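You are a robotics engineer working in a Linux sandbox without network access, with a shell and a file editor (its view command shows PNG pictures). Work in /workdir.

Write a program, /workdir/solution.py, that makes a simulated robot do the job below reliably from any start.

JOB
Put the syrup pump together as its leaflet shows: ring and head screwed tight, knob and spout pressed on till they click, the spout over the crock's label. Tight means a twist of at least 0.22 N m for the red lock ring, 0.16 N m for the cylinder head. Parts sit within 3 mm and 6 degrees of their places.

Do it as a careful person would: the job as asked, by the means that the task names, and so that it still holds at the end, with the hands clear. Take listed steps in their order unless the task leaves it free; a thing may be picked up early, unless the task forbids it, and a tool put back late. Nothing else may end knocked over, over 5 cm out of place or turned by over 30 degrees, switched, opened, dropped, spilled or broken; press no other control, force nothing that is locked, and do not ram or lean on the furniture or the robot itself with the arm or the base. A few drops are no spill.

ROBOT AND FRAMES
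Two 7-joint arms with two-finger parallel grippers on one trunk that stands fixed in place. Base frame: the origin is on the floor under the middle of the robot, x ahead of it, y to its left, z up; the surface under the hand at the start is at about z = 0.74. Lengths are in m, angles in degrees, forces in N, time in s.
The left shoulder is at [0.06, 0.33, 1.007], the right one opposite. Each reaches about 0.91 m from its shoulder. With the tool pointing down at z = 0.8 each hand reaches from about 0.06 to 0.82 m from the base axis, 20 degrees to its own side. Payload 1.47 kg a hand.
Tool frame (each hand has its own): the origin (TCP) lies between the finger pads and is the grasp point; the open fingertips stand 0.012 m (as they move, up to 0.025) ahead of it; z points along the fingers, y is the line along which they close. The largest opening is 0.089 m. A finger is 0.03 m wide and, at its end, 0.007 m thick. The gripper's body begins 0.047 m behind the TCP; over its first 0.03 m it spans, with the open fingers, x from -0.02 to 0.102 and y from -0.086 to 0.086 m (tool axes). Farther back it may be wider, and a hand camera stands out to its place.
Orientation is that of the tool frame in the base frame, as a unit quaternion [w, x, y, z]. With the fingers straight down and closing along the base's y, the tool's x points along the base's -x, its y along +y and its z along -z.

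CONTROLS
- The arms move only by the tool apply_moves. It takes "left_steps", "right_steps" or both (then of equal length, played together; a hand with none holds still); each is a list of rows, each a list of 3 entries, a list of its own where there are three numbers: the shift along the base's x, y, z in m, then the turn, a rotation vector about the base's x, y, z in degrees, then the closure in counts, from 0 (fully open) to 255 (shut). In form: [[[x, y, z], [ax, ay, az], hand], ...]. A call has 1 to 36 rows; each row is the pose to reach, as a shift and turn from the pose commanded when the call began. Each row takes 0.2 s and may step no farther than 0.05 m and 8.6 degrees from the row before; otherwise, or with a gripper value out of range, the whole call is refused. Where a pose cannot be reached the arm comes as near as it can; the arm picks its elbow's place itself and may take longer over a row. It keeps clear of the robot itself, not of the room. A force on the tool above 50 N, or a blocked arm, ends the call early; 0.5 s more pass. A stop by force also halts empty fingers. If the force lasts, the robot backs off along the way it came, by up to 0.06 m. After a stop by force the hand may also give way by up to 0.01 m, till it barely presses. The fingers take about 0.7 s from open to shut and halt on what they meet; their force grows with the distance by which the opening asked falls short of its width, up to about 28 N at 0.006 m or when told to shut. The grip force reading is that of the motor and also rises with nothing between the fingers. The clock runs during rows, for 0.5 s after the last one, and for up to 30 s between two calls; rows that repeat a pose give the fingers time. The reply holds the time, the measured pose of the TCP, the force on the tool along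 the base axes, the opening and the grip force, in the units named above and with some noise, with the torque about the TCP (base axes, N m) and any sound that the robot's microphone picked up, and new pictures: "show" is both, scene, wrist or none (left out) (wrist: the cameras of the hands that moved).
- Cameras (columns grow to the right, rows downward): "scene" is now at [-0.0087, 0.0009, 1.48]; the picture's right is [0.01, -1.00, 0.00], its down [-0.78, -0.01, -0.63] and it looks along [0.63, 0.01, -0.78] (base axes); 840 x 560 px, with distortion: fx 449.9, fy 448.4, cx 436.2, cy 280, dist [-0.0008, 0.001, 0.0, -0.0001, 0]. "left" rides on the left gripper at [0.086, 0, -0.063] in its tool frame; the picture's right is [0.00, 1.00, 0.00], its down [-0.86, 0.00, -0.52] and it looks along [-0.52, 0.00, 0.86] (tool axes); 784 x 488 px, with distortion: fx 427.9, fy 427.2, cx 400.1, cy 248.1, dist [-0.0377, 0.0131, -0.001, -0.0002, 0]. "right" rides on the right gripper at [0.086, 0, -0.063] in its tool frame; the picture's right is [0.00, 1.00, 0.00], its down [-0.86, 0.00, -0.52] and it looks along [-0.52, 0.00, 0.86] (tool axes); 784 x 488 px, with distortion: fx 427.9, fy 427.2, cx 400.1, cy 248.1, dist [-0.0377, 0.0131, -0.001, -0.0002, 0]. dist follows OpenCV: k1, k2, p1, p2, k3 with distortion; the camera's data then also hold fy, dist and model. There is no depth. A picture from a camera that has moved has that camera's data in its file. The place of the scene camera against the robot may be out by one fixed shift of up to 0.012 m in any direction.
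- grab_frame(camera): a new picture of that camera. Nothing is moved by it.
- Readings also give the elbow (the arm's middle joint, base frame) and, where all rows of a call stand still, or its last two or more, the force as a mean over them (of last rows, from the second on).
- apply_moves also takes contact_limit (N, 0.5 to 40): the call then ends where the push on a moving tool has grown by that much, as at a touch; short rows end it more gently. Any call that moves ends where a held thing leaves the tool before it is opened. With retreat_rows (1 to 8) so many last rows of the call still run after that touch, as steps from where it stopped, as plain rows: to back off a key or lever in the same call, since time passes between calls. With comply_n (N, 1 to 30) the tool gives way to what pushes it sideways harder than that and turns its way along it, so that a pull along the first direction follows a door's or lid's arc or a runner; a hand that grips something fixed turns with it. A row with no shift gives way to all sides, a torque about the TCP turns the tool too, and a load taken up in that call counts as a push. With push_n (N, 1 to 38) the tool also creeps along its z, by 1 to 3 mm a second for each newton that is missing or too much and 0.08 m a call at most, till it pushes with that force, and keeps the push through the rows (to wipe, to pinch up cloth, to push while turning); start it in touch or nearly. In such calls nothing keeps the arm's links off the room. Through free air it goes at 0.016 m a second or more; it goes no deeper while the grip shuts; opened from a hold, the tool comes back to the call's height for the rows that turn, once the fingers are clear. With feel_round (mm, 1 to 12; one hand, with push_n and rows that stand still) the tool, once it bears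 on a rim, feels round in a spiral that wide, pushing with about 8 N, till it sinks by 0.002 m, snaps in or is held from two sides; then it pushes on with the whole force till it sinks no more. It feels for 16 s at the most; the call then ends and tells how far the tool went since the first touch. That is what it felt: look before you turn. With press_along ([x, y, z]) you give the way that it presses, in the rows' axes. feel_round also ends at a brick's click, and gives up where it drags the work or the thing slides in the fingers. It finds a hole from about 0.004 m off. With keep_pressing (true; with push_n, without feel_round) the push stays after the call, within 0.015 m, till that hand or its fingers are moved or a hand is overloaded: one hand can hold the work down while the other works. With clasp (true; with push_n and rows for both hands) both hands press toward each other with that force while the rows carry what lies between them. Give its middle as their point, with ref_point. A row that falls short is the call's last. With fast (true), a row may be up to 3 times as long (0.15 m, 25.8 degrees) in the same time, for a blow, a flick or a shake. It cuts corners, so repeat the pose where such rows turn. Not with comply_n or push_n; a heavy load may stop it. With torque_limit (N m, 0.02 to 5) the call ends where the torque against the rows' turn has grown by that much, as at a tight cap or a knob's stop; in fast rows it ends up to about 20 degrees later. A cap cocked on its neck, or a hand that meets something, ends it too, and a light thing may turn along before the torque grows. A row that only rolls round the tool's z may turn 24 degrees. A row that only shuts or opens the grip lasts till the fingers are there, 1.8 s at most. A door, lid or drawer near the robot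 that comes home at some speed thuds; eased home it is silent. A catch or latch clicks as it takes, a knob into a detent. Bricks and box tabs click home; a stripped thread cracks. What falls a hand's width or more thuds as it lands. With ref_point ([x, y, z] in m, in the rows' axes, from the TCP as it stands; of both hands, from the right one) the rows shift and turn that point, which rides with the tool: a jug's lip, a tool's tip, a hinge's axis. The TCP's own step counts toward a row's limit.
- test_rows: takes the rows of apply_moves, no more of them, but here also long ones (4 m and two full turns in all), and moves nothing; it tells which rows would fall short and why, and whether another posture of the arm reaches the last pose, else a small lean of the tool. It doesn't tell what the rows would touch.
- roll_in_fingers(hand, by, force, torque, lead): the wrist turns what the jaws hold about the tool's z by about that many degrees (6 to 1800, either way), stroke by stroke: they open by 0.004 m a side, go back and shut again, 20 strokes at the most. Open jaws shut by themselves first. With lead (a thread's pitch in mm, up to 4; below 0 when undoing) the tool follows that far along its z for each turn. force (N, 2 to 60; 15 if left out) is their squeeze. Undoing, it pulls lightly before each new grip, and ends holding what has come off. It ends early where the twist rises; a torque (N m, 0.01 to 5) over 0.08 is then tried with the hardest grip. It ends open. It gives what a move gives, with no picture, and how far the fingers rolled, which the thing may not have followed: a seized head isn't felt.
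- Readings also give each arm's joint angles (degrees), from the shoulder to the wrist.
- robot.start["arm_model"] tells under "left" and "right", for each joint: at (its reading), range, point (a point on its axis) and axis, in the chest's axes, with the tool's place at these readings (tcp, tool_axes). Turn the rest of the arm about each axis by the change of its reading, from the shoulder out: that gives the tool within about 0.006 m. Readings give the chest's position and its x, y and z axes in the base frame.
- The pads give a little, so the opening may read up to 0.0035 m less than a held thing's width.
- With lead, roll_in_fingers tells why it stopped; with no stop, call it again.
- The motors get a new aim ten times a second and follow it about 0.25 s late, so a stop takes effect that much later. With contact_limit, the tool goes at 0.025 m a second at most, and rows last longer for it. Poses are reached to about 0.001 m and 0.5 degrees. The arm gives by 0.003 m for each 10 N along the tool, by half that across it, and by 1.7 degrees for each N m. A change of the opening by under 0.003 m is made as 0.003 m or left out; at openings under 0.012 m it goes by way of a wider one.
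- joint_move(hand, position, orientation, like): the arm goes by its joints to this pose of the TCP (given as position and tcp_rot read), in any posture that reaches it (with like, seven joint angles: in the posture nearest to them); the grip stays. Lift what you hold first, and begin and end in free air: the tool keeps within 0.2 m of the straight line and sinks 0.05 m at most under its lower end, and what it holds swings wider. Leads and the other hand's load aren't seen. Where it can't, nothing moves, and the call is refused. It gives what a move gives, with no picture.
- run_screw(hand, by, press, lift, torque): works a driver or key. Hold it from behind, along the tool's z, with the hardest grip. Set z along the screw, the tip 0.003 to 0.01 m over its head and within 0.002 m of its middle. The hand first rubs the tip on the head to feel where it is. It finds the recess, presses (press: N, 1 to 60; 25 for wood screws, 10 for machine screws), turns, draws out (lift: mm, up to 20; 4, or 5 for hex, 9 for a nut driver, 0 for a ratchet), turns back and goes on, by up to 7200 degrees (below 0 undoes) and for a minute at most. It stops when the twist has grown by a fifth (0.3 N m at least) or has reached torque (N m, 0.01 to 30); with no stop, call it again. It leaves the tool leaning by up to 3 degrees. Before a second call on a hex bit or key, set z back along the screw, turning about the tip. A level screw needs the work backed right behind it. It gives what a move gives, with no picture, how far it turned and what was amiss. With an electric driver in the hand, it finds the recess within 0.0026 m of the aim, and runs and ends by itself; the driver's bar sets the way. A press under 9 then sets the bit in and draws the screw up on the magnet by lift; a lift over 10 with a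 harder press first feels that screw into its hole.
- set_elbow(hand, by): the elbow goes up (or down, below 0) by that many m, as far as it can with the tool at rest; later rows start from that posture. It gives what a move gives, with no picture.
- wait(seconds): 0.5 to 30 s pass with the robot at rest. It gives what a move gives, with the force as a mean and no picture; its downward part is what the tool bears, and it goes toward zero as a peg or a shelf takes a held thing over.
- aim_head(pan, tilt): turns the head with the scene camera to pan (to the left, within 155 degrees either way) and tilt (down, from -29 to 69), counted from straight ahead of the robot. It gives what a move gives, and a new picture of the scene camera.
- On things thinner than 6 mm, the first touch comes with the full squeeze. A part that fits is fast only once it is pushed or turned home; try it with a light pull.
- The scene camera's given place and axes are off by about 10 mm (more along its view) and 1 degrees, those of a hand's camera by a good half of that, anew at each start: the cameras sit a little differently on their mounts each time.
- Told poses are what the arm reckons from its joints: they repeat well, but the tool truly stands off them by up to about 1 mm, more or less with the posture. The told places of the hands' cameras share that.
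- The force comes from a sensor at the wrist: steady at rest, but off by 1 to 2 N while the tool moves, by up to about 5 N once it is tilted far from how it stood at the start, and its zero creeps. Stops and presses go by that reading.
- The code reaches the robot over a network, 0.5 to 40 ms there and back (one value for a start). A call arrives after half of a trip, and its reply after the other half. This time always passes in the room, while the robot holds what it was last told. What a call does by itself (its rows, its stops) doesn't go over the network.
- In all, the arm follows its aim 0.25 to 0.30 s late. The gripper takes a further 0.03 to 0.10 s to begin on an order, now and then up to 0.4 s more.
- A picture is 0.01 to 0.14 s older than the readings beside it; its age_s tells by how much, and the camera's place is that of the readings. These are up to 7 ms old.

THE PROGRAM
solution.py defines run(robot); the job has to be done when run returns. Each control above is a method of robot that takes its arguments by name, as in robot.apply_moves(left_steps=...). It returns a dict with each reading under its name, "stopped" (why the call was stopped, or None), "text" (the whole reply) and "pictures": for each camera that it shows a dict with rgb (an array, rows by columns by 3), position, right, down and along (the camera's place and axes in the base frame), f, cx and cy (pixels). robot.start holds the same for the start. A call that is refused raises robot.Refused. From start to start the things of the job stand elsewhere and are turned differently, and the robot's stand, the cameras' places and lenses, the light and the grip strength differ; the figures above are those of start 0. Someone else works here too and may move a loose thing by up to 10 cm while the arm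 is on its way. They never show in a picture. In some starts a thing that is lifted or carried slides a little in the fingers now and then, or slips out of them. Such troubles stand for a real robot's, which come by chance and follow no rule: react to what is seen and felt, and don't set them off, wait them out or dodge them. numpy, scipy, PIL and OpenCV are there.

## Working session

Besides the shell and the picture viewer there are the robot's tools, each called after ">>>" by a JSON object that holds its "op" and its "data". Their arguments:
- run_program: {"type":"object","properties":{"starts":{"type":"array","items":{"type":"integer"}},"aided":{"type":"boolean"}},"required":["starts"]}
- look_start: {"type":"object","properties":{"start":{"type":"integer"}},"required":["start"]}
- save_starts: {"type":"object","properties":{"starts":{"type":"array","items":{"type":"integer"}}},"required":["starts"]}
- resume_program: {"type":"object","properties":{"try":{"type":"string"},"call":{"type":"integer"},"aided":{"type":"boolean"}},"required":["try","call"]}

Start 0 reads:
time_s: 0.0
left_position: [0.3647, 0.1427, 1.0951]
left_tcp_rot: [-0.001, 0.0, 1.0, 0.0]
left_contact_force: [-0.1, 0.1, 0.1]
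left_torque: [-0.01, -0.01, 0.0]
left_width: 0.0887
left_grip_force: 0.1
left_joint angles: [63.1, -25.9, -24.1, 118.2, -10.2, 85.7, -138.0]
left_elbow: [0.0411, 0.4149, 1.292]
right_position: [0.4342, -0.1599, 1.0352]
right_tcp_rot: [0.0, 0.0, 1.0, 0.0]
right_contact_force: [0.0, 0.0, 0.1]
right_torque: [0.01, -0.01, 0.0]
right_width: 0.0887
right_grip_force: 0.1
right_joint angles: [84.7, -22.8, -51.1, 118.9, -18.1, 76.5, -139.8]
right_elbow: [0.0932, -0.417, 1.29]
chest position: [0.0002, 0.0, 1.007]
chest axes: [[1.0, -0.0002, 0.0], [0.0002, 1.0, 0.0], [0.0, 0.0, 1.0]]
head pan, tilt: [0.5, 50.8]
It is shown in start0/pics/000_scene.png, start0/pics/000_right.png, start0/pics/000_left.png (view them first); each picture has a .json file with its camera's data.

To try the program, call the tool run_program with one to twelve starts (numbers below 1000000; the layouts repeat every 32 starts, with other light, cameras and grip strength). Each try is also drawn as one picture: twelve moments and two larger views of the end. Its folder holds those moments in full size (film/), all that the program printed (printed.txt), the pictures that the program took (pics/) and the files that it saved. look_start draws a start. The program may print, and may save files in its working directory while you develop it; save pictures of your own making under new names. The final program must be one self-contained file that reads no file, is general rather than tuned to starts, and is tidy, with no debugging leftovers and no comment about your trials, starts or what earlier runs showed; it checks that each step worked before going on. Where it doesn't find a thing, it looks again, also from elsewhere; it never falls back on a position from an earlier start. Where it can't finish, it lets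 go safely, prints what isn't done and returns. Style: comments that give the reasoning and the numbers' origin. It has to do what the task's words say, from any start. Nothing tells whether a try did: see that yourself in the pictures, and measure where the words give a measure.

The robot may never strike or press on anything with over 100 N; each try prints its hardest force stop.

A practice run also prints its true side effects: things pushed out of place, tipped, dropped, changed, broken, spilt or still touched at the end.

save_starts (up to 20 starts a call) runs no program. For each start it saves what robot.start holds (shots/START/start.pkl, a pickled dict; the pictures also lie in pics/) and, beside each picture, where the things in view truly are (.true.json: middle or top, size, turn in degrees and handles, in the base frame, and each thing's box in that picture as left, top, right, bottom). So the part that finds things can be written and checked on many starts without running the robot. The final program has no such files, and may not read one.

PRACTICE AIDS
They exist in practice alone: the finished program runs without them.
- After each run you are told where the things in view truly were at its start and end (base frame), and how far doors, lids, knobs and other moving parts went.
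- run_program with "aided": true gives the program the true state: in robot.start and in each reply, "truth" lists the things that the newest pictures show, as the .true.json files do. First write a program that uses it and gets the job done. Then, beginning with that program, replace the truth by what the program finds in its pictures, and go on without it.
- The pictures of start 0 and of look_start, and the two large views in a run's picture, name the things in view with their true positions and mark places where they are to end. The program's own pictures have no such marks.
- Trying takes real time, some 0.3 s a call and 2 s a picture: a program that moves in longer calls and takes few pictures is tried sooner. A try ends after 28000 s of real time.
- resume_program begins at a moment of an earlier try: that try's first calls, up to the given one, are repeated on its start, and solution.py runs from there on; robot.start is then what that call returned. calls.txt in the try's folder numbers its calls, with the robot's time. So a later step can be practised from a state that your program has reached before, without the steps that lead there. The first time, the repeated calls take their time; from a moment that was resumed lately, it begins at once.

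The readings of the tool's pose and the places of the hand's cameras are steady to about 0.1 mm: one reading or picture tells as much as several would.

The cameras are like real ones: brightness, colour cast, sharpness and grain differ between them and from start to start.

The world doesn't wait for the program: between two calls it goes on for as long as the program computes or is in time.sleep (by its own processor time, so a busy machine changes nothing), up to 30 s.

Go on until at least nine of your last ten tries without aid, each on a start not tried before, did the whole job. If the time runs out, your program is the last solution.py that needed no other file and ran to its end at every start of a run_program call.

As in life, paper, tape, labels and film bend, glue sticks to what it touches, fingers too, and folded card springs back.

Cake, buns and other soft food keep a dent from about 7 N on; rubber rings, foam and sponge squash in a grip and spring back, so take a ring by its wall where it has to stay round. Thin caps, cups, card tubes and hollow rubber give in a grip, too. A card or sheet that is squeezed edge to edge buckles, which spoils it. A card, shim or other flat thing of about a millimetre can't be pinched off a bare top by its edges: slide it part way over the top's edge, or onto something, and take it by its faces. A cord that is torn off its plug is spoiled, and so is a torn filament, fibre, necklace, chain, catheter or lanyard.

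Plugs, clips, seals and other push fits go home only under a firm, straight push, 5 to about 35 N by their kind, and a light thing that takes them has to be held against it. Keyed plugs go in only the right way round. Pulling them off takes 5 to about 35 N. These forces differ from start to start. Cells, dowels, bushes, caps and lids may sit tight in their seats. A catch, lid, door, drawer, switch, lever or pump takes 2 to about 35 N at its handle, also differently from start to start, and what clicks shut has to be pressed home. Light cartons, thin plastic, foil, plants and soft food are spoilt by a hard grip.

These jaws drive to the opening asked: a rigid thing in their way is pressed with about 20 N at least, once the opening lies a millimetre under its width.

```bash
cd /workdir; ls -laR . | head -50; cat start0/pics/*.json; nproc; free -g
```

```text
.:
total 16
drwxr-xr-x  4 agent agent 4096 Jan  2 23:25 .
drwxr-xr-x 22 root  root  4096 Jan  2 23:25 ..
drwxr-xr-x  2 agent agent 4096 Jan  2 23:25 pics
drwxr-xr-x  3 agent agent 4096 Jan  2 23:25 start0

./pics:
total 8
drwxr-xr-x 2 agent agent 4096 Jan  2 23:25 .
drwxr-xr-x 4 agent agent 4096 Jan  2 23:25 ..

./start0:
total 12
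drwxr-xr-x 3 agent agent 4096 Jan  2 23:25 .
drwxr-xr-x 4 agent agent 4096 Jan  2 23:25 ..
drwxr-xr-x 2 agent agent 4096 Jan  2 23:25 pics

./start0/pics:
total 1652
drwxr-xr-x 2 agent agent   4096 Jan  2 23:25 .
drwxr-xr-x 3 agent agent   4096 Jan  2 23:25 ..
-rw-r--r-- 1 agent agent    275 Jan  1  1970 000_left.json
-rw-r--r-- 1 agent agent 545072 Jan  1  1970 000_left.png
-rw-r--r-- 1 agent agent    274 Jan  1  1970 000_right.json
-rw-r--r-- 1 agent agent 450591 Jan  1  1970 000_right.png
-rw-r--r-- 1 agent agent    268 Jan  1  1970 000_scene.json
-rw-r--r-- 1 agent agent 664963 Jan  1  1970 000_scene.png
{"position": [0.2792, 0.1426, 1.1574], "right": [-0.0005, 1.0, 0.0012], "down": [0.8577, -0.0001, 0.5142], "along": [0.5142, 0.0013, -0.8577], "f": 427.9, "cx": 400.1, "cy": 248.1, "fy": 427.2, "dist": [-0.0377, 0.0131, -0.001, -0.0002, 0], "model": "radial", "age_s": 0.038}{"position": [0.3465, -0.1602, 1.0998], "right": [0.0004, 1.0, 0.0006], "down": [0.8567, -0.0006, 0.5158], "along": [0.5158, 0.0003, -0.8567], "f": 427.9, "cx": 400.1, "cy": 248.1, "fy": 427.2, "dist": [-0.0377, 0.0131, -0.001, -0.0002, 0], "model": "radial", "age_s": 0.03}{"position": [-0.0087, 0.0009, 1.48], "right": [0.009, -1.0, 0.0], "down": [-0.7751, -0.0069, -0.6318], "along": [0.6318, 0.0057, -0.7751], "f": 449.9, "cx": 436.2, "cy": 280.0, "fy": 448.4, "dist": [-0.0008, 0.001, 0.0, -0.0001, 0], "model": "radial", "age_s": 0.028}2
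               total        used        free      shared  buff/cache   available
Mem:               3           0           3           0           0           3
Swap:              0           0           0
```

View /workdir/start0/pics/000_scene.png

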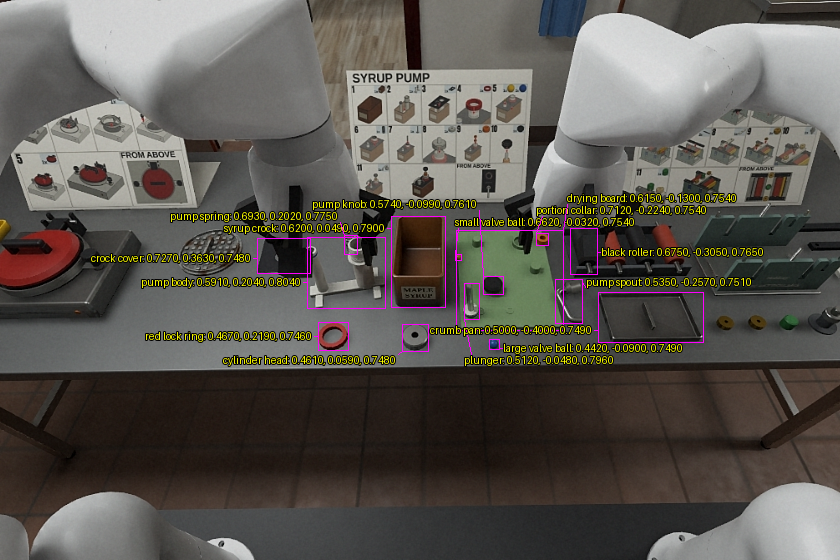

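View /workdir/start0/pics/000_right.png

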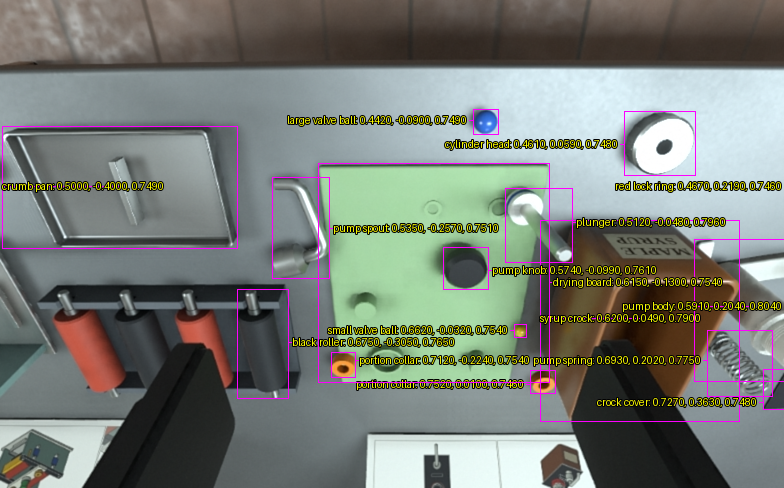

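View /workdir/start0/pics/000_left.png

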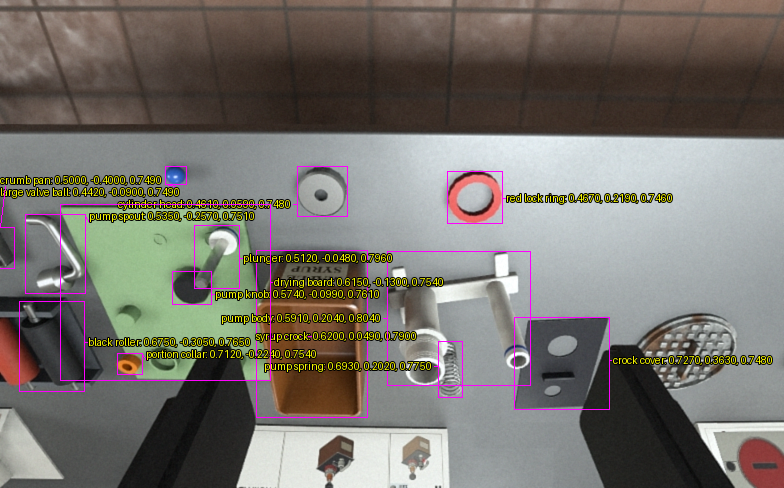

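>>> {"op": "save_starts", "data": {"starts": [0,1,2,3,4,5,6,7,8,9,10,11,12,13,14,15,16,17,18,19]}}

```text
shots/0: start.pkl, pics/000_scene.true.json, pics/000_right.true.json, pics/000_left.true.json
shots/1: start.pkl, pics/000_scene.true.json, pics/000_right.true.json, pics/000_left.true.json
shots/2: start.pkl, pics/000_scene.true.json, pics/000_right.true.json, pics/000_left.true.json
shots/3: start.pkl, pics/000_scene.true.json, pics/000_right.true.json, pics/000_left.true.json
shots/4: start.pkl, pics/000_scene.true.json, pics/000_right.true.json, pics/000_left.true.json
shots/5: start.pkl, pics/000_scene.true.json, pics/000_right.true.json, pics/000_left.true.json
shots/6: start.pkl, pics/000_scene.true.json, pics/000_right.true.json, pics/000_left.true.json
shots/7: start.pkl, pics/000_scene.true.json, pics/000_right.true.json, pics/000_left.true.json
shots/8: start.pkl, pics/000_scene.true.json, pics/000_right.true.json, pics/000_left.true.json
shots/9: start.pkl, pics/000_scene.true.json, pics/000_right.true.json, pics/000_left.true.json
shots/10: start.pkl, pics/000_scene.true.json, pics/000_right.true.json, pics/000_left.true.json
shots/11: start.pkl, pics/000_scene.true.json, pics/000_right.true.json, pics/000_left.true.json
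shots/12: start.pkl, pics/000_scene.true.json, pics/000_right.true.json, pics/000_left.true.json
shots/13: start.pkl, pics/000_scene.true.json, pics/000_right.true.json, pics/000_left.true.json
shots/14: start.pkl, pics/000_scene.true.json, pics/000_right.true.json, pics/000_left.true.json
shots/15: start.pkl, pics/000_scene.true.json, pics/000_right.true.json, pics/000_left.true.json
shots/16: start.pkl, pics/000_scene.true.json, pics/000_right.true.json, pics/000_left.true.json
shots/17: start.pkl, pics/000_scene.true.json, pics/000_right.true.json, pics/000_left.true.json
shots/18: start.pkl, pics/000_scene.true.json, pics/000_right.true.json, pics/000_left.true.json
shots/19: start.pkl, pics/000_scene.true.json, pics/000_right.true.json, pics/000_left.true.json
```

>>> {"op": "look_start", "data": {"start": 1}}

```text
time_s: 0.0
left_position: [0.4573, 0.0743, 1.014]
left_tcp_rot: [0.001, 0.0, 1.0, 0.0]
left_contact_force: [0.0, 0.0, 0.1]
left_torque: [0.0, 0.0, 0.0]
left_width: 0.0889
left_grip_force: 0.1
left_joint angles: [28.8, -1.0, 3.9, 110.3, 0.1, 70.6, -147.3]
left_elbow: [0.1, 0.3041, 1.3009]
right_position: [0.4058, -0.2782, 1.044]
right_tcp_rot: [0.0, 0.0, 1.0, -0.001]
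right_contact_force: [0.0, 0.0, 0.0]
right_torque: [0.0, 0.0, 0.0]
right_width: 0.0889
right_grip_force: 0.0
right_joint angles: [82.9, -49.9, -50.4, 125.7, -36.2, 91.2, -135.8]
right_elbow: [0.075, -0.5358, 1.2211]
chest position: [-0.0001, -0.0002, 1.007]
chest axes: [[1.0, -0.0002, 0.0], [0.0002, 1.0, 0.0], [0.0, 0.0, 1.0]]
head pan, tilt: [5.8, 54.2]
pictures: runs/002_start1/pics/000_scene.png, runs/002_start1/pics/000_right.png, runs/002_start1/pics/000_left.png
```

```bash
cd /workdir; ls shots/0 shots/0/pics; for c in scene left right; do python3 -c "
import json
d=json.load(open('shots/0/pics/000_$c.true.json'))
print(type(d))
for e in (d if isinstance(d,list) else d.items()): print(e)
"; done; python3 -c "
import pickle
d=pickle.load(open('shots/0/start.pkl','rb'))
for k,v in d.items():
    if k!='pictures': print(k,repr(v))
print({k:{a:(b if a!='rgb' else b.shape) for a,b in v.items()} for k,v in d['pictures'].items()})
"; python3 -V; pip list 2>/dev/null
```

```text
shots/0:
pics
start.pkl

shots/0/pics:
000_left.json
000_left.png
000_left.true.json
000_right.json
000_right.png
000_right.true.json
000_scene.json
000_scene.png
000_scene.true.json
<class 'dict'>
('time_s', 0.0)
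('things', [{'name': 'syrup crock', 'centre': [0.62, 0.049, 0.79], 'size': [0.1, 0.17, 0.1], 'yaw': -91.0, 'tilt': 0, 'foot_top_z': [0.74, 0.84], 'box': [391, 216, 445, 307]}, {'name': 'pump body', 'centre': [0.591, 0.204, 0.804], 'size': [0.086, 0.156, 0.129], 'yaw': -170.0, 'tilt': 0, 'foot_top_z': [0.74, 0.869], 'box': [307, 237, 385, 308]}, {'name': 'crock cover', 'centre': [0.727, 0.363, 0.748], 'size': [0.104, 0.174, 0.016], 'yaw': 93.0, 'tilt': 0, 'foot_top_z': [0.74, 0.756], 'box': [257, 238, 310, 273]}, {'name': 'large valve ball', 'centre': [0.442, -0.09, 0.749], 'size': [0.019, 0.019, 0.019], 'yaw': -80.0, 'tilt': 0, 'foot_top_z': [0.74, 0.759], 'box': [489, 339, 499, 349]}, {'name': 'small valve ball', 'centre': [0.662, -0.032, 0.754], 'size': [0.013, 0.013, 0.013], 'yaw': -93.0, 'tilt': 0, 'foot_top_z': [0.748, 0.761], 'box': [455, 254, 461, 260]}, {'name': 'pump spring', 'centre': [0.693, 0.202, 0.775], 'size': [0.028, 0.028, 0.07], 'yaw': -16.0, 'tilt': 0, 'foot_top_z': [0.74, 0.81], 'box': [344, 235, 357, 254]}, {'name': 'plunger', 'centre': [0.512, -0.048, 0.796], 'size': [0.029, 0.029, 0.095], 'yaw': 54.0, 'tilt': 5, 'foot_top_z': [0.747, 0.846], 'box': [464, 283, 479, 319]}, {'name': 'portion collar', 'centre': [0.752, 0.01, 0.746], 'size': [0.026, 0.026, 0.012], 'yaw': -135.0, 'tilt': 0, 'foot_top_z': [0.74, 0.752]}, {'name': 'portion collar', 'centre': [0.712, -0.224, 0.754], 'size': [0.026, 0.026, 0.012], 'yaw': 59.0, 'tilt': 0, 'foot_top_z': [0.748, 0.76], 'box': [536, 233, 548, 245]}, {'name': 'red lock ring', 'centre': [0.467, 0.219, 0.746], 'size': [0.056, 0.056, 0.012], 'yaw': 107.0, 'tilt': 0, 'foot_top_z': [0.74, 0.752], 'box': [318, 322, 348, 350]}, {'name': 'cylinder head', 'centre': [0.461, 0.059, 0.748], 'size': [0.05, 0.05, 0.017], 'yaw':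 -23.0, 'tilt': 0, 'foot_top_z': [0.74, 0.757], 'box': [402, 324, 428, 351]}, {'name': 'pump knob', 'centre': [0.574, -0.099, 0.761], 'size': [0.04, 0.04, 0.027], 'yaw': 107.0, 'tilt': 0, 'foot_top_z': [0.748, 0.775], 'box': [483, 276, 503, 294]}, {'name': 'pump spout', 'centre': [0.535, -0.257, 0.751], 'size': [0.03, 0.094, 0.056], 'yaw': -162.0, 'tilt': 90, 'foot_top_z': [0.73, 0.771], 'box': [555, 279, 582, 323]}, {'name': 'drying board', 'centre': [0.615, -0.13, 0.754], 'size': [0.2, 0.27, 0.028], 'yaw': -90.0, 'tilt': 0, 'foot_top_z': [0.74, 0.768], 'box': [456, 230, 563, 330]}, {'name': 'crumb pan', 'centre': [0.5, -0.4, 0.749], 'size': [0.17, 0.11, 0.018], 'yaw': -90.0, 'tilt': 0, 'foot_top_z': [0.74, 0.758], 'box': [598, 292, 703, 342]}, {'name': 'black roller', 'centre': [0.675, -0.305, 0.765], 'size': [0.036, 0.036, 0.15], 'yaw': -90.0, 'tilt': 90, 'foot_top_z': [0.747, 0.783], 'box': [570, 228, 597, 274]}])
<class 'dict'>
('time_s', 0.0)
('things', [{'name': 'syrup crock', 'centre': [0.62, 0.049, 0.79], 'size': [0.1, 0.17, 0.1], 'yaw': -91.0, 'tilt': 0, 'foot_top_z': [0.74, 0.84], 'box': [256, 250, 367, 417]}, {'name': 'pump body', 'centre': [0.591, 0.204, 0.804], 'size': [0.086, 0.156, 0.129], 'yaw': -170.0, 'tilt': 0, 'foot_top_z': [0.74, 0.869], 'box': [387, 251, 530, 385]}, {'name': 'crock cover', 'centre': [0.727, 0.363, 0.748], 'size': [0.104, 0.174, 0.016], 'yaw': 93.0, 'tilt': 0, 'foot_top_z': [0.74, 0.756], 'box': [514, 317, 609, 409]}, {'name': 'large valve ball', 'centre': [0.442, -0.09, 0.749], 'size': [0.019, 0.019, 0.019], 'yaw': -80.0, 'tilt': 0, 'foot_top_z': [0.74, 0.759], 'box': [165, 166, 186, 184]}, {'name': 'small valve ball', 'centre': [0.662, -0.032, 0.754], 'size': [0.013, 0.013, 0.013], 'yaw': -93.0, 'tilt': 0, 'foot_top_z': [0.748, 0.761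]}, {'name': 'pump spring', 'centre': [0.693, 0.202, 0.775], 'size': [0.028, 0.028, 0.07], 'yaw': -16.0, 'tilt': 0, 'foot_top_z': [0.74, 0.81], 'box': [438, 341, 462, 397]}, {'name': 'plunger', 'centre': [0.512, -0.048, 0.796], 'size': [0.029, 0.029, 0.095], 'yaw': 54.0, 'tilt': 5, 'foot_top_z': [0.747, 0.846], 'box': [194, 225, 239, 288]}, {'name': 'portion collar', 'centre': [0.752, 0.01, 0.746], 'size': [0.026, 0.026, 0.012], 'yaw': -135.0, 'tilt': 0, 'foot_top_z': [0.74, 0.752]}, {'name': 'portion collar', 'centre': [0.712, -0.224, 0.754], 'size': [0.026, 0.026, 0.012], 'yaw': 59.0, 'tilt': 0, 'foot_top_z': [0.748, 0.76], 'box': [117, 353, 142, 374]}, {'name': 'red lock ring', 'centre': [0.467, 0.219, 0.746], 'size': [0.056, 0.056, 0.012], 'yaw': 107.0, 'tilt': 0, 'foot_top_z': [0.74, 0.752], 'box': [447, 171, 502, 223]}, {'name': 'cylinder head', 'centre': [0.461, 0.059, 0.748], 'size': [0.05, 0.05, 0.017], 'yaw': -23.0, 'tilt': 0, 'foot_top_z': [0.74, 0.757], 'box': [297, 166, 347, 216]}, {'name': 'pump knob', 'centre': [0.574, -0.099, 0.761], 'size': [0.04, 0.04, 0.027], 'yaw': 107.0, 'tilt': 0, 'foot_top_z': [0.748, 0.775], 'box': [172, 271, 211, 304]}, {'name': 'pump spout', 'centre': [0.535, -0.257, 0.751], 'size': [0.03, 0.094, 0.056], 'yaw': -162.0, 'tilt': 90, 'foot_top_z': [0.73, 0.771], 'box': [25, 214, 85, 293]}, {'name': 'drying board', 'centre': [0.615, -0.13, 0.754], 'size': [0.2, 0.27, 0.028], 'yaw': -90.0, 'tilt': 0, 'foot_top_z': [0.74, 0.768], 'box': [60, 204, 270, 380]}, {'name': 'crumb pan', 'centre': [0.5, -0.4, 0.749], 'size': [0.17, 0.11, 0.018], 'yaw': -90.0, 'tilt': 0, 'foot_top_z': [0.74, 0.758], 'box': [-3, 227, 14, 268]}, {'name': 'black roller', 'centre': [0.675, -0.305, 0.765], 'size': [0.036, 0.036, 0.15], 'yaw': -90.0, 'tilt': 90, 'foot_top_z':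 [0.747, 0.783], 'box': [19, 301, 84, 391]}])
<class 'dict'>
('time_s', 0.0)
('things', [{'name': 'syrup crock', 'centre': [0.62, 0.049, 0.79], 'size': [0.1, 0.17, 0.1], 'yaw': -91.0, 'tilt': 0, 'foot_top_z': [0.74, 0.84], 'box': [540, 220, 739, 421]}, {'name': 'pump body', 'centre': [0.591, 0.204, 0.804], 'size': [0.086, 0.156, 0.129], 'yaw': -170.0, 'tilt': 0, 'foot_top_z': [0.74, 0.869], 'box': [694, 239, 803, 381]}, {'name': 'crock cover', 'centre': [0.727, 0.363, 0.748], 'size': [0.104, 0.174, 0.016], 'yaw': 93.0, 'tilt': 0, 'foot_top_z': [0.74, 0.756], 'box': [763, 369, 802, 409]}, {'name': 'large valve ball', 'centre': [0.442, -0.09, 0.749], 'size': [0.019, 0.019, 0.019], 'yaw': -80.0, 'tilt': 0, 'foot_top_z': [0.74, 0.759], 'box': [473, 109, 498, 134]}, {'name': 'small valve ball', 'centre': [0.662, -0.032, 0.754], 'size': [0.013, 0.013, 0.013], 'yaw': -93.0, 'tilt': 0, 'foot_top_z': [0.748, 0.761], 'box': [514, 324, 526, 337]}, {'name': 'pump spring', 'centre': [0.693, 0.202, 0.775], 'size': [0.028, 0.028, 0.07], 'yaw': -16.0, 'tilt': 0, 'foot_top_z': [0.74, 0.81], 'box': [707, 330, 772, 396]}, {'name': 'plunger', 'centre': [0.512, -0.048, 0.796], 'size': [0.029, 0.029, 0.095], 'yaw': 54.0, 'tilt': 5, 'foot_top_z': [0.747, 0.846], 'box': [505, 188, 572, 262]}, {'name': 'portion collar', 'centre': [0.752, 0.01, 0.746], 'size': [0.026, 0.026, 0.012], 'yaw': -135.0, 'tilt': 0, 'foot_top_z': [0.74, 0.752], 'box': [530, 370, 555, 393]}, {'name': 'portion collar', 'centre': [0.712, -0.224, 0.754], 'size': [0.026, 0.026, 0.012], 'yaw': 59.0, 'tilt': 0, 'foot_top_z': [0.748, 0.76], 'box': [331, 352, 355, 377]}, {'name': 'red lock ring', 'centre': [0.467, 0.219, 0.746], 'size': [0.056, 0.056, 0.012], 'yaw': 107.0, 'tilt': 0, 'foot_top_z': [0.74, 0.752], 'box': [795, 142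, 803, 174]}, {'name': 'cylinder head', 'centre': [0.461, 0.059, 0.748], 'size': [0.05, 0.05, 0.017], 'yaw': -23.0, 'tilt': 0, 'foot_top_z': [0.74, 0.757], 'box': [624, 111, 695, 175]}, {'name': 'pump knob', 'centre': [0.574, -0.099, 0.761], 'size': [0.04, 0.04, 0.027], 'yaw': 107.0, 'tilt': 0, 'foot_top_z': [0.748, 0.775], 'box': [443, 247, 488, 289]}, {'name': 'pump spout', 'centre': [0.535, -0.257, 0.751], 'size': [0.03, 0.094, 0.056], 'yaw': -162.0, 'tilt': 90, 'foot_top_z': [0.73, 0.771], 'box': [272, 177, 329, 278]}, {'name': 'drying board', 'centre': [0.615, -0.13, 0.754], 'size': [0.2, 0.27, 0.028], 'yaw': -90.0, 'tilt': 0, 'foot_top_z': [0.74, 0.768], 'box': [318, 163, 549, 382]}, {'name': 'crumb pan', 'centre': [0.5, -0.4, 0.749], 'size': [0.17, 0.11, 0.018], 'yaw': -90.0, 'tilt': 0, 'foot_top_z': [0.74, 0.758], 'box': [2, 126, 237, 248]}, {'name': 'black roller', 'centre': [0.675, -0.305, 0.765], 'size': [0.036, 0.036, 0.15], 'yaw': -90.0, 'tilt': 90, 'foot_top_z': [0.747, 0.783], 'box': [237, 289, 288, 398]}])
stopped None
text 'time_s: 0.0\nleft_position: [0.3647, 0.1427, 1.0951]\nleft_tcp_rot: [-0.001, 0.0, 1.0, 0.0]\nleft_contact_force: [-0.1, 0.1, 0.1]\nleft_torque: [-0.01, -0.01, 0.0]\nleft_width: 0.0887\nleft_grip_force: 0.1\nleft_joint angles: [63.1, -25.9, -24.1, 118.2, -10.2, 85.7, -138.0]\nleft_elbow: [0.0411, 0.4149, 1.292]\nright_position: [0.4342, -0.1599, 1.0352]\nright_tcp_rot: [0.0, 0.0, 1.0, 0.0]\nright_contact_force: [0.0, 0.0, 0.1]\nright_torque: [0.01, -0.01, 0.0]\nright_width: 0.0887\nright_grip_force: 0.1\nright_joint angles: [84.7, -22.8, -51.1, 118.9, -18.1, 76.5, -139.8]\nright_elbow: [0.0932, -0.417, 1.29]\nchest position: [0.0002, 0.0, 1.007]\nchest axes: [[1.0, -0.0002, 0.0], [0.0002, 1.0, 0.0], [0.0, 0.0, 1.0]]\nhead pan, tilt: [0.5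, 50.8]'
time_s 0.0
left_position [0.3647, 0.1427, 1.0951]
left_tcp_rot [-0.001, 0.0, 1.0, 0.0]
left_contact_force [-0.1, 0.1, 0.1]
left_torque [-0.01, -0.01, 0.0]
left_width 0.0887
left_grip_force 0.1
left_joint angles [63.1, -25.9, -24.1, 118.2, -10.2, 85.7, -138.0]
left_elbow [0.0411, 0.4149, 1.292]
right_position [0.4342, -0.1599, 1.0352]
right_tcp_rot [0.0, 0.0, 1.0, 0.0]
right_contact_force [0.0, 0.0, 0.1]
right_torque [0.01, -0.01, 0.0]
right_width 0.0887
right_grip_force 0.1
right_joint angles [84.7, -22.8, -51.1, 118.9, -18.1, 76.5, -139.8]
right_elbow [0.0932, -0.417, 1.29]
chest position [0.0002, 0.0, 1.007]
chest axes [[1.0, -0.0002, 0.0], [0.0002, 1.0, 0.0], [0.0, 0.0, 1.0]]
head pan, tilt [0.5, 50.8]
arm_model {'left': {'at': [63.05, -25.85, -24.08, 118.25, -10.25, 85.74, -138.01], 'range': [[-175.0, 175.0], [-116.0, 118.0], [-175.0, 175.0], [-3.0, 181.0], [-175.0, 175.0], [-95.0, 178.0], [-175.0, 175.0]], 'point': [[0.06, 0.33, 0.0], [0.06, 0.33, 0.0], [0.0021, 0.4439, 0.2637], [0.0407, 0.4151, 0.2846], [0.3083, 0.1934, 0.3348], [0.3083, 0.1934, 0.3348], [0.3648, 0.1426, 0.2378]], 'axis': [[0.0, 0.0, -1.0], [0.8914, 0.4532, 0.0], [0.1976, -0.3887, -0.8999], [0.6475, 0.741, -0.1779], [-0.7419, 0.6663, 0.0753], [0.6682, 0.744, -0.0005], [0.0011, -0.0003, 1.0]], 'slides': [False, False, False, False, False, False, False], 'tcp': [0.3646, 0.1427, 0.088], 'tool_axes': [[-1.0, -0.001, 0.0011], [-0.001, 1.0, 0.0003], [-0.0011, 0.0003, -1.0]]}, 'right': {'at': [84.65, -22.8, -51.1, 118.89, -18.09, 76.55, -139.81], 'range': [[-175.0, 175.0], [-116.0, 118.0], [-175.0, 175.0], [-3.0, 181.0], [-175.0, 175.0], [-95.0, 178.0], [-175.0, 175.0]], 'point': [[0.06, -0.33, 0.0], [0.06, -0.33, 0.0], [0.0494, -0.4431, 0.2701], [0.0929, -0.4166, 0.2829], [0.376, -0.209, 0.275],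 [0.376, -0.209, 0.275], [0.4341, -0.1599, 0.178]], 'axis': [[0.0, 0.0, 1.0], [-0.9957, 0.0932, 0.0], [-0.0361, -0.3859, 0.9219], [-0.5584, 0.7728, 0.3016], [0.7431, 0.6276, -0.2323], [-0.6454, 0.7639, -0.0005], [0.0006, -0.0002, -1.0]], 'slides': [False, False, False, False, False, False, False], 'tcp': [0.4342, -0.16, 0.0282], 'tool_axes': [[-1.0, 0.0, -0.0006], [0.0, 1.0, -0.0002], [0.0006, -0.0002, -1.0]]}}
{'scene': {'position': array([-8.70e-03,  9.00e-04,  1.48e+00]), 'right': array([ 0.009, -1.   ,  0.   ]), 'down': array([-0.7751, -0.0069, -0.6318]), 'along': array([ 0.6318,  0.0057, -0.7751]), 'f': 449.9, 'cx': 436.2, 'cy': 280.0, 'fy': 448.4, 'dist': array([-0.0008,  0.001 ,  0.    , -0.0001,  0.    ]), 'model': 'radial', 'age_s': 0.028, 'rgb': (560, 840, 3)}, 'right': {'position': array([ 0.3465, -0.1602,  1.0998]), 'right': array([4.e-04, 1.e+00, 6.e-04]), 'down': array([ 8.567e-01, -6.000e-04,  5.158e-01]), 'along': array([ 5.158e-01,  3.000e-04, -8.567e-01]), 'f': 427.9, 'cx': 400.1, 'cy': 248.1, 'fy': 427.2, 'dist': array([-0.0377,  0.0131, -0.001 , -0.0002,  0.    ]), 'model': 'radial', 'age_s': 0.03, 'rgb': (488, 784, 3)}, 'left': {'position': array([0.2792, 0.1426, 1.1574]), 'right': array([-5.0e-04,  1.0e+00,  1.2e-03]), 'down': array([ 8.577e-01, -1.000e-04,  5.142e-01]), 'along': array([ 0.5142,  0.0013, -0.8577]), 'f': 427.9, 'cx': 400.1, 'cy': 248.1, 'fy': 427.2, 'dist': array([-0.0377,  0.0131, -0.001 , -0.0002,  0.    ]), 'model': 'radial', 'age_s': 0.038, 'rgb': (488, 784, 3)}}
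Python 3.13.15
```

>>> {"op": "save_starts", "data": {"starts": [20,21,22,23,24,25,26,27,28,29,30,31]}}

```text
shots/20: start.pkl, pics/000_scene.true.json, pics/000_right.true.json, pics/000_left.true.json
shots/21: start.pkl, pics/000_scene.true.json, pics/000_right.true.json, pics/000_left.true.json
shots/22: start.pkl, pics/000_scene.true.json, pics/000_right.true.json, pics/000_left.true.json
shots/23: start.pkl, pics/000_scene.true.json, pics/000_right.true.json, pics/000_left.true.json
shots/24: start.pkl, pics/000_scene.true.json, pics/000_right.true.json, pics/000_left.true.json
shots/25: start.pkl, pics/000_scene.true.json, pics/000_right.true.json, pics/000_left.true.json
shots/26: start.pkl, pics/000_scene.true.json, pics/000_right.true.json, pics/000_left.true.json
shots/27: start.pkl, pics/000_scene.true.json, pics/000_right.true.json, pics/000_left.true.json
shots/28: start.pkl, pics/000_scene.true.json, pics/000_right.true.json, pics/000_left.true.json
shots/29: start.pkl, pics/000_scene.true.json, pics/000_right.true.json, pics/000_left.true.json
shots/30: start.pkl, pics/000_scene.true.json, pics/000_right.true.json, pics/000_left.true.json
shots/31: start.pkl, pics/000_scene.true.json, pics/000_right.true.json, pics/000_left.true.json
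```

View /workdir/runs/002_start1/pics/000_scene.png

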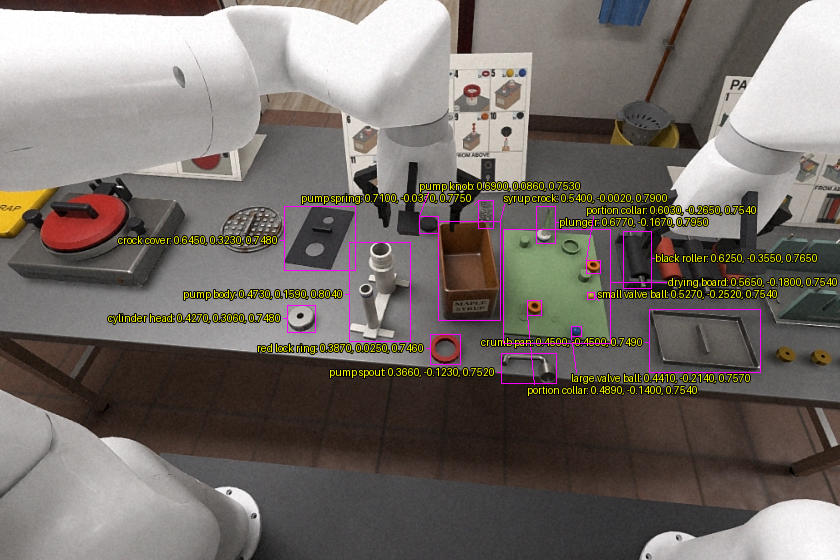

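```bash
cd /workdir; mkdir -p dev; cat > dev/tab.py <<'E'
import json,collections
T=collections.defaultdict(list)
for s in range(32):
    seen={}
    for c in ['scene','left','right']:
        for t in json.load(open(f'shots/{s}/pics/000_{c}.true.json'))['things']:
            seen[(t['name'],tuple(t['centre']))]=t
    for (n,_),t in seen.items(): T[n].append((s,t))
for n,l in T.items():
    print('==',n)
    if n in('crumb pan','black roller'): 
        print(len(l)); continue
    for s,t in l: print(s,t['centre'],t['size'],t['yaw'],t['tilt'],t['foot_top_z'],{k:v for k,v in t.items() if k not in('name','centre','size','yaw','tilt','foot_top_z','box')} or '')
E
python3 dev/tab.py > dev/tab.txt; grep == dev/tab.txt; sed -n 1,100p dev/tab.txt
```

```text
== syrup crock
== pump body
== crock cover
== large valve ball
== small valve ball
== pump spring
== plunger
== portion collar
== red lock ring
== cylinder head
== pump knob
== pump spout
== drying board
== crumb pan
== black roller
== red roller
== syrup crock
0 [0.62, 0.049, 0.79] [0.1, 0.17, 0.1] -91.0 0 [0.74, 0.84] 
1 [0.54, -0.002, 0.79] [0.1, 0.17, 0.1] -81.0 0 [0.74, 0.84] 
2 [0.518, -0.029, 0.79] [0.1, 0.17, 0.1] -92.0 0 [0.74, 0.84] 
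3 [0.59, 0.149, 0.79] [0.1, 0.17, 0.1] -95.0 0 [0.74, 0.84] 
4 [0.613, 0.067, 0.79] [0.1, 0.17, 0.1] -89.0 0 [0.74, 0.84] 
5 [0.57, 0.01, 0.79] [0.1, 0.17, 0.1] -90.0 0 [0.74, 0.84] 
6 [0.59, 0.16, 0.79] [0.1, 0.17, 0.1] -98.0 0 [0.74, 0.84] 
7 [0.563, 0.098, 0.79] [0.1, 0.17, 0.1] -88.0 0 [0.74, 0.84] 
8 [0.659, 0.147, 0.79] [0.1, 0.17, 0.1] -88.0 0 [0.74, 0.84] 
9 [0.57, 0.073, 0.79] [0.1, 0.17, 0.1] -84.0 0 [0.74, 0.84] 
10 [0.632, 0.062, 0.79] [0.1, 0.17, 0.1] -89.0 0 [0.74, 0.84] 
11 [0.557, 0.07, 0.79] [0.1, 0.17, 0.1] -88.0 0 [0.74, 0.84] 
12 [0.424, 0.056, 0.79] [0.1, 0.17, 0.1] -90.0 0 [0.74, 0.84] 
13 [0.727, 0.153, 0.79] [0.1, 0.17, 0.1] -87.0 0 [0.74, 0.84] 
14 [0.526, 0.05, 0.79] [0.1, 0.17, 0.1] -95.0 0 [0.74, 0.84] 
15 [0.663, 0.099, 0.79] [0.1, 0.17, 0.1] -97.0 0 [0.74, 0.84] 
16 [0.517, -0.048, 0.79] [0.1, 0.17, 0.1] -78.0 0 [0.74, 0.84] 
17 [0.497, 0.113, 0.79] [0.1, 0.17, 0.1] -88.0 0 [0.74, 0.84] 
18 [0.567, 0.072, 0.79] [0.1, 0.17, 0.1] -94.0 0 [0.74, 0.84] 
19 [0.586, 0.121, 0.79] [0.1, 0.17, 0.1] -88.0 0 [0.74, 0.84] 
20 [0.635, -0.039, 0.79] [0.1, 0.17, 0.1] 89.0 0 [0.74, 0.84] 
21 [0.56, 0.094, 0.79] [0.1, 0.17, 0.1] -93.0 0 [0.74, 0.84] 
22 [0.631, 0.092, 0.79] [0.1, 0.17, 0.1] -91.0 0 [0.74, 0.84] 
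23 [0.492, 0.12, 0.79] [0.1, 0.17, 0.1] 102.0 0 [0.74, 0.84] 
24 [0.57, 0.16, 0.79] [0.1, 0.17, 0.1] -90.0 0 [0.74, 0.84] 
25 [0.622, 0.059, 0.79] [0.1, 0.17, 0.1] -100.0 0 [0.74, 0.84] 
26 [0.61, 0.05, 0.79] [0.1, 0.17, 0.1] -98.0 0 [0.74, 0.84] 
27 [0.694, -0.036, 0.79] [0.1, 0.17, 0.1] -98.0 0 [0.74, 0.84] 
28 [0.68, 0.002, 0.79] [0.1, 0.17, 0.1] 98.0 0 [0.74, 0.84] 
29 [0.668, 0.002, 0.79] [0.1, 0.17, 0.1] -86.0 0 [0.74, 0.84] 
30 [0.57, 0.11, 0.79] [0.1, 0.17, 0.1] -90.0 0 [0.74, 0.84] 
31 [0.444, 0.15, 0.79] [0.1, 0.17, 0.1] 82.0 0 [0.74, 0.84] 
== pump body
0 [0.591, 0.204, 0.804] [0.086, 0.156, 0.129] -170.0 0 [0.74, 0.869] 
1 [0.473, 0.159, 0.804] [0.086, 0.156, 0.129] -97.0 0 [0.74, 0.869] 
2 [0.622, 0.099, 0.804] [0.086, 0.156, 0.129] -91.0 0 [0.74, 0.869] 
3 [0.651, 0.276, 0.804] [0.086, 0.156, 0.129] 98.0 0 [0.74, 0.869] 
4 [0.72, 0.187, 0.804] [0.086, 0.156, 0.129] -97.0 0 [0.74, 0.869] 
5 [0.606, 0.139, 0.804] [0.086, 0.156, 0.129] 71.0 0 [0.74, 0.869] 
6 [0.585, 0.306, 0.804] [0.086, 0.156, 0.129] -92.0 0 [0.74, 0.869] 
7 [0.605, 0.234, 0.804] [0.086, 0.156, 0.129] -105.0 0 [0.74, 0.869] 
8 [0.696, 0.303, 0.804] [0.086, 0.156, 0.129] -90.0 0 [0.74, 0.869] 
9 [0.602, 0.207, 0.804] [0.086, 0.156, 0.129] -89.0 0 [0.74, 0.869] 
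10 [0.674, 0.227, 0.804] [0.086, 0.156, 0.129] -95.0 0 [0.74, 0.869] 
11 [0.646, 0.189, 0.804] [0.086, 0.156, 0.129] -88.0 0 [0.74, 0.869] 
12 [0.43, 0.202, 0.804] [0.086, 0.156, 0.129] -88.0 0 [0.74, 0.869] 
13 [0.704, 0.278, 0.804] [0.086, 0.156, 0.129] -93.0 0 [0.74, 0.869] 
14 [0.504, 0.183, 0.804] [0.086, 0.156, 0.129] -98.0 0 [0.74, 0.869] 
15 [0.69, 0.236, 0.804] [0.086, 0.156, 0.129] 76.0 0 [0.74, 0.869] 
16 [0.543, 0.091, 0.804] [0.086, 0.156, 0.129] -83.0 0 [0.74, 0.869] 
17 [0.605, 0.244, 0.804] [0.086, 0.156, 0.129] -96.0 0 [0.74, 0.869] 
18 [0.648, 0.205, 0.804] [0.086, 0.156, 0.129] -91.0 0 [0.74, 0.869] 
19 [0.645, 0.255, 0.804] [0.086, 0.156, 0.129] -88.0 0 [0.74, 0.869] 
20 [0.69, 0.087, 0.804] [0.086, 0.156, 0.129] -103.0 0 [0.74, 0.869] 
21 [0.608, 0.252, 0.804] [0.086, 0.156, 0.129] -84.0 0 [0.74, 0.869] 
22 [0.725, 0.228, 0.804] [0.086, 0.156, 0.129] 84.0 0 [0.74, 0.869] 
23 [0.492, 0.255, 0.804] [0.086, 0.156, 0.129] -86.0 0 [0.74, 0.869] 
24 [0.579, 0.291, 0.804] [0.086, 0.156, 0.129] -93.0 0 [0.74, 0.869] 
25 [0.644, 0.2, 0.804] [0.086, 0.156, 0.129] -91.0 0 [0.74, 0.869] 
26 [0.685, 0.192, 0.804] [0.086, 0.156, 0.129] 77.0 0 [0.74, 0.869] 
27 [0.63, 0.095, 0.804] [0.086, 0.156, 0.129] -93.0 0 [0.74, 0.869] 
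28 [0.632, 0.143, 0.804] [0.086, 0.156, 0.129] -90.0 0 [0.74, 0.869] 
29 [0.563, 0.132, 0.804] [0.086, 0.156, 0.129] -95.0 0 [0.74, 0.869] 
30 [0.581, 0.226, 0.804] [0.086, 0.156, 0.129] -91.0 0 [0.74, 0.869] 
31 [0.526, 0.291, 0.804] [0.086, 0.156, 0.129] -77.0 0 [0.74, 0.869] 
== crock cover
0 [0.727, 0.363, 0.748] [0.104, 0.174, 0.016] 93.0 0 [0.74, 0.756] 
1 [0.645, 0.323, 0.748] [0.104, 0.174, 0.016] 85.0 0 [0.74, 0.756] 
2 [0.569, 0.25, 0.748] [0.104, 0.174, 0.016] -75.0 0 [0.74, 0.756] 
3 [0.639, 0.426, 0.748] [0.104, 0.174, 0.016] -95.0 0 [0.74, 0.756] 
4 [0.595, 0.346, 0.748] [0.104, 0.174, 0.016] -104.0 0 [0.74, 0.756] 
5 [0.639, 0.292, 0.748] [0.104, 0.174, 0.016] -98.0 0 [0.74, 0.756] 
6 [0.598, 0.461, 0.748] [0.104, 0.174, 0.016] -95.0 0 [0.74, 0.756] 
7 [0.634, 0.385, 0.748] [0.104, 0.174, 0.016] 81.0 0 [0.74, 0.756] 
8 [0.684, 0.459, 0.748] [0.104, 0.174, 0.016] -103.0 0 [0.74, 0.756] 
9 [0.66, 0.352, 0.748] [0.104, 0.174, 0.016] -92.0 0 [0.74, 0.756] 
10 [0.639, 0.377, 0.748] [0.104, 0.174, 0.016] -99.0 0 [0.74, 0.756] 
11 [0.557, 0.344, 0.748] [0.104, 0.174, 0.016] -72.0 0 [0.74, 0.756] 
12 [0.46, 0.328, 0.748] [0.104, 0.174, 0.016] -95.0 0 [0.74, 0.756] 
13 [0.719, 0.444, 0.748] [0.104, 0.174, 0.016] -117.0 0 [0.74, 0.756] 
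14 [0.612, 0.335, 0.748] [0.104, 0.174, 0.016] -88.0 0 [0.74, 0.756] 
15 [0.643, 0.402, 0.748] [0.104, 0.174, 0.016] -109.0 0 [0.74, 0.756] 
16 [0.531, 0.253, 0.748] [0.104, 0.174, 0.016] -91.0 0 [0.74, 0.756] 
17 [0.612, 0.413, 0.748] [0.104, 0.174, 0.016] -77.0 0 [0.74, 0.756] 
18 [0.664, 0.347, 0.748] [0.104, 0.174, 0.016] -85.0 0 [0.74, 0.756] 
19 [0.509, 0.396, 0.748] [0.104, 0.174, 0.016] -82.0 0 [0.74, 0.756] 
20 [0.639, 0.262, 0.748] [0.104, 0.174, 0.016] -101.0 0 [0.74, 0.756] 
21 [0.568, 0.419, 0.748] [0.104, 0.174, 0.016] 97.0 0 [0.74, 0.756] 
22 [0.678, 0.422, 0.748] [0.104, 0.174, 0.016] -100.0 0 [0.74, 0.756] 
23 [0.523, 0.4, 0.748] [0.104, 0.174, 0.016] -82.0 0 [0.74, 0.756] 
24 [0.655, 0.456, 0.748] [0.104, 0.174, 0.016] 72.0 0 [0.74, 0.756] 
25 [0.714, 0.352, 0.748] [0.104, 0.174, 0.016] -107.0 0 [0.74, 0.756] 
26 [0.542, 0.327, 0.748] [0.104, 0.174, 0.016] -87.0 0 [0.74, 0.756] 
27 [0.693, 0.225, 0.748] [0.104, 0.174, 0.016] -93.0 0 [0.74, 0.756] 
28 [0.71, 0.268, 0.748] [0.104, 0.174, 0.016] -92.0 0 [0.74, 0.756] 
29 [0.636, 0.281, 0.748] [0.104, 0.174, 0.016] -104.0 0 [0.74, 0.756] 
30 [0.645, 0.387, 0.748] [0.104, 0.174, 0.016] -89.0 0 [0.74, 0.756] 
31 [0.558, 0.459, 0.748] [0.104, 0.174, 0.016] -98.0 0 [0.74, 0.756] 
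== large valve ball
```

```bash
cd /workdir; python3 -c "
import cv2,numpy as np
print(cv2.__version__, np.__version__)
im=cv2.imread('shots/0/pics/000_scene.png')
cv2.imwrite('dev/a.png',cv2.resize(im[60:210,335:545],None,fx=6,fy=6,interpolation=cv2.INTER_CUBIC))
"; python3 -c "import scipy;print(scipy.__version__)"; python3 -c "import torch" ; python3 -c "import mujoco"; python3 -c "import matplotlib"; which gcc g++
```

```text
4.12.0 2.3.5
1.16.1Traceback (most recent call last):
  File "<string>", line 1, in <module>
    import torch
ModuleNotFoundError: No module named 'torch'
Traceback (most recent call last):
  File "<string>", line 1, in <module>
    import matplotlib
ModuleNotFoundError: No module named 'matplotlib'
which: no gcc in (/usr/local/sbin:/usr/local/bin:/usr/sbin:/usr/bin:/sbin:/bin)
which: no g++ in (/usr/local/sbin:/usr/local/bin:/usr/sbin:/usr/bin:/sbin:/bin)
```

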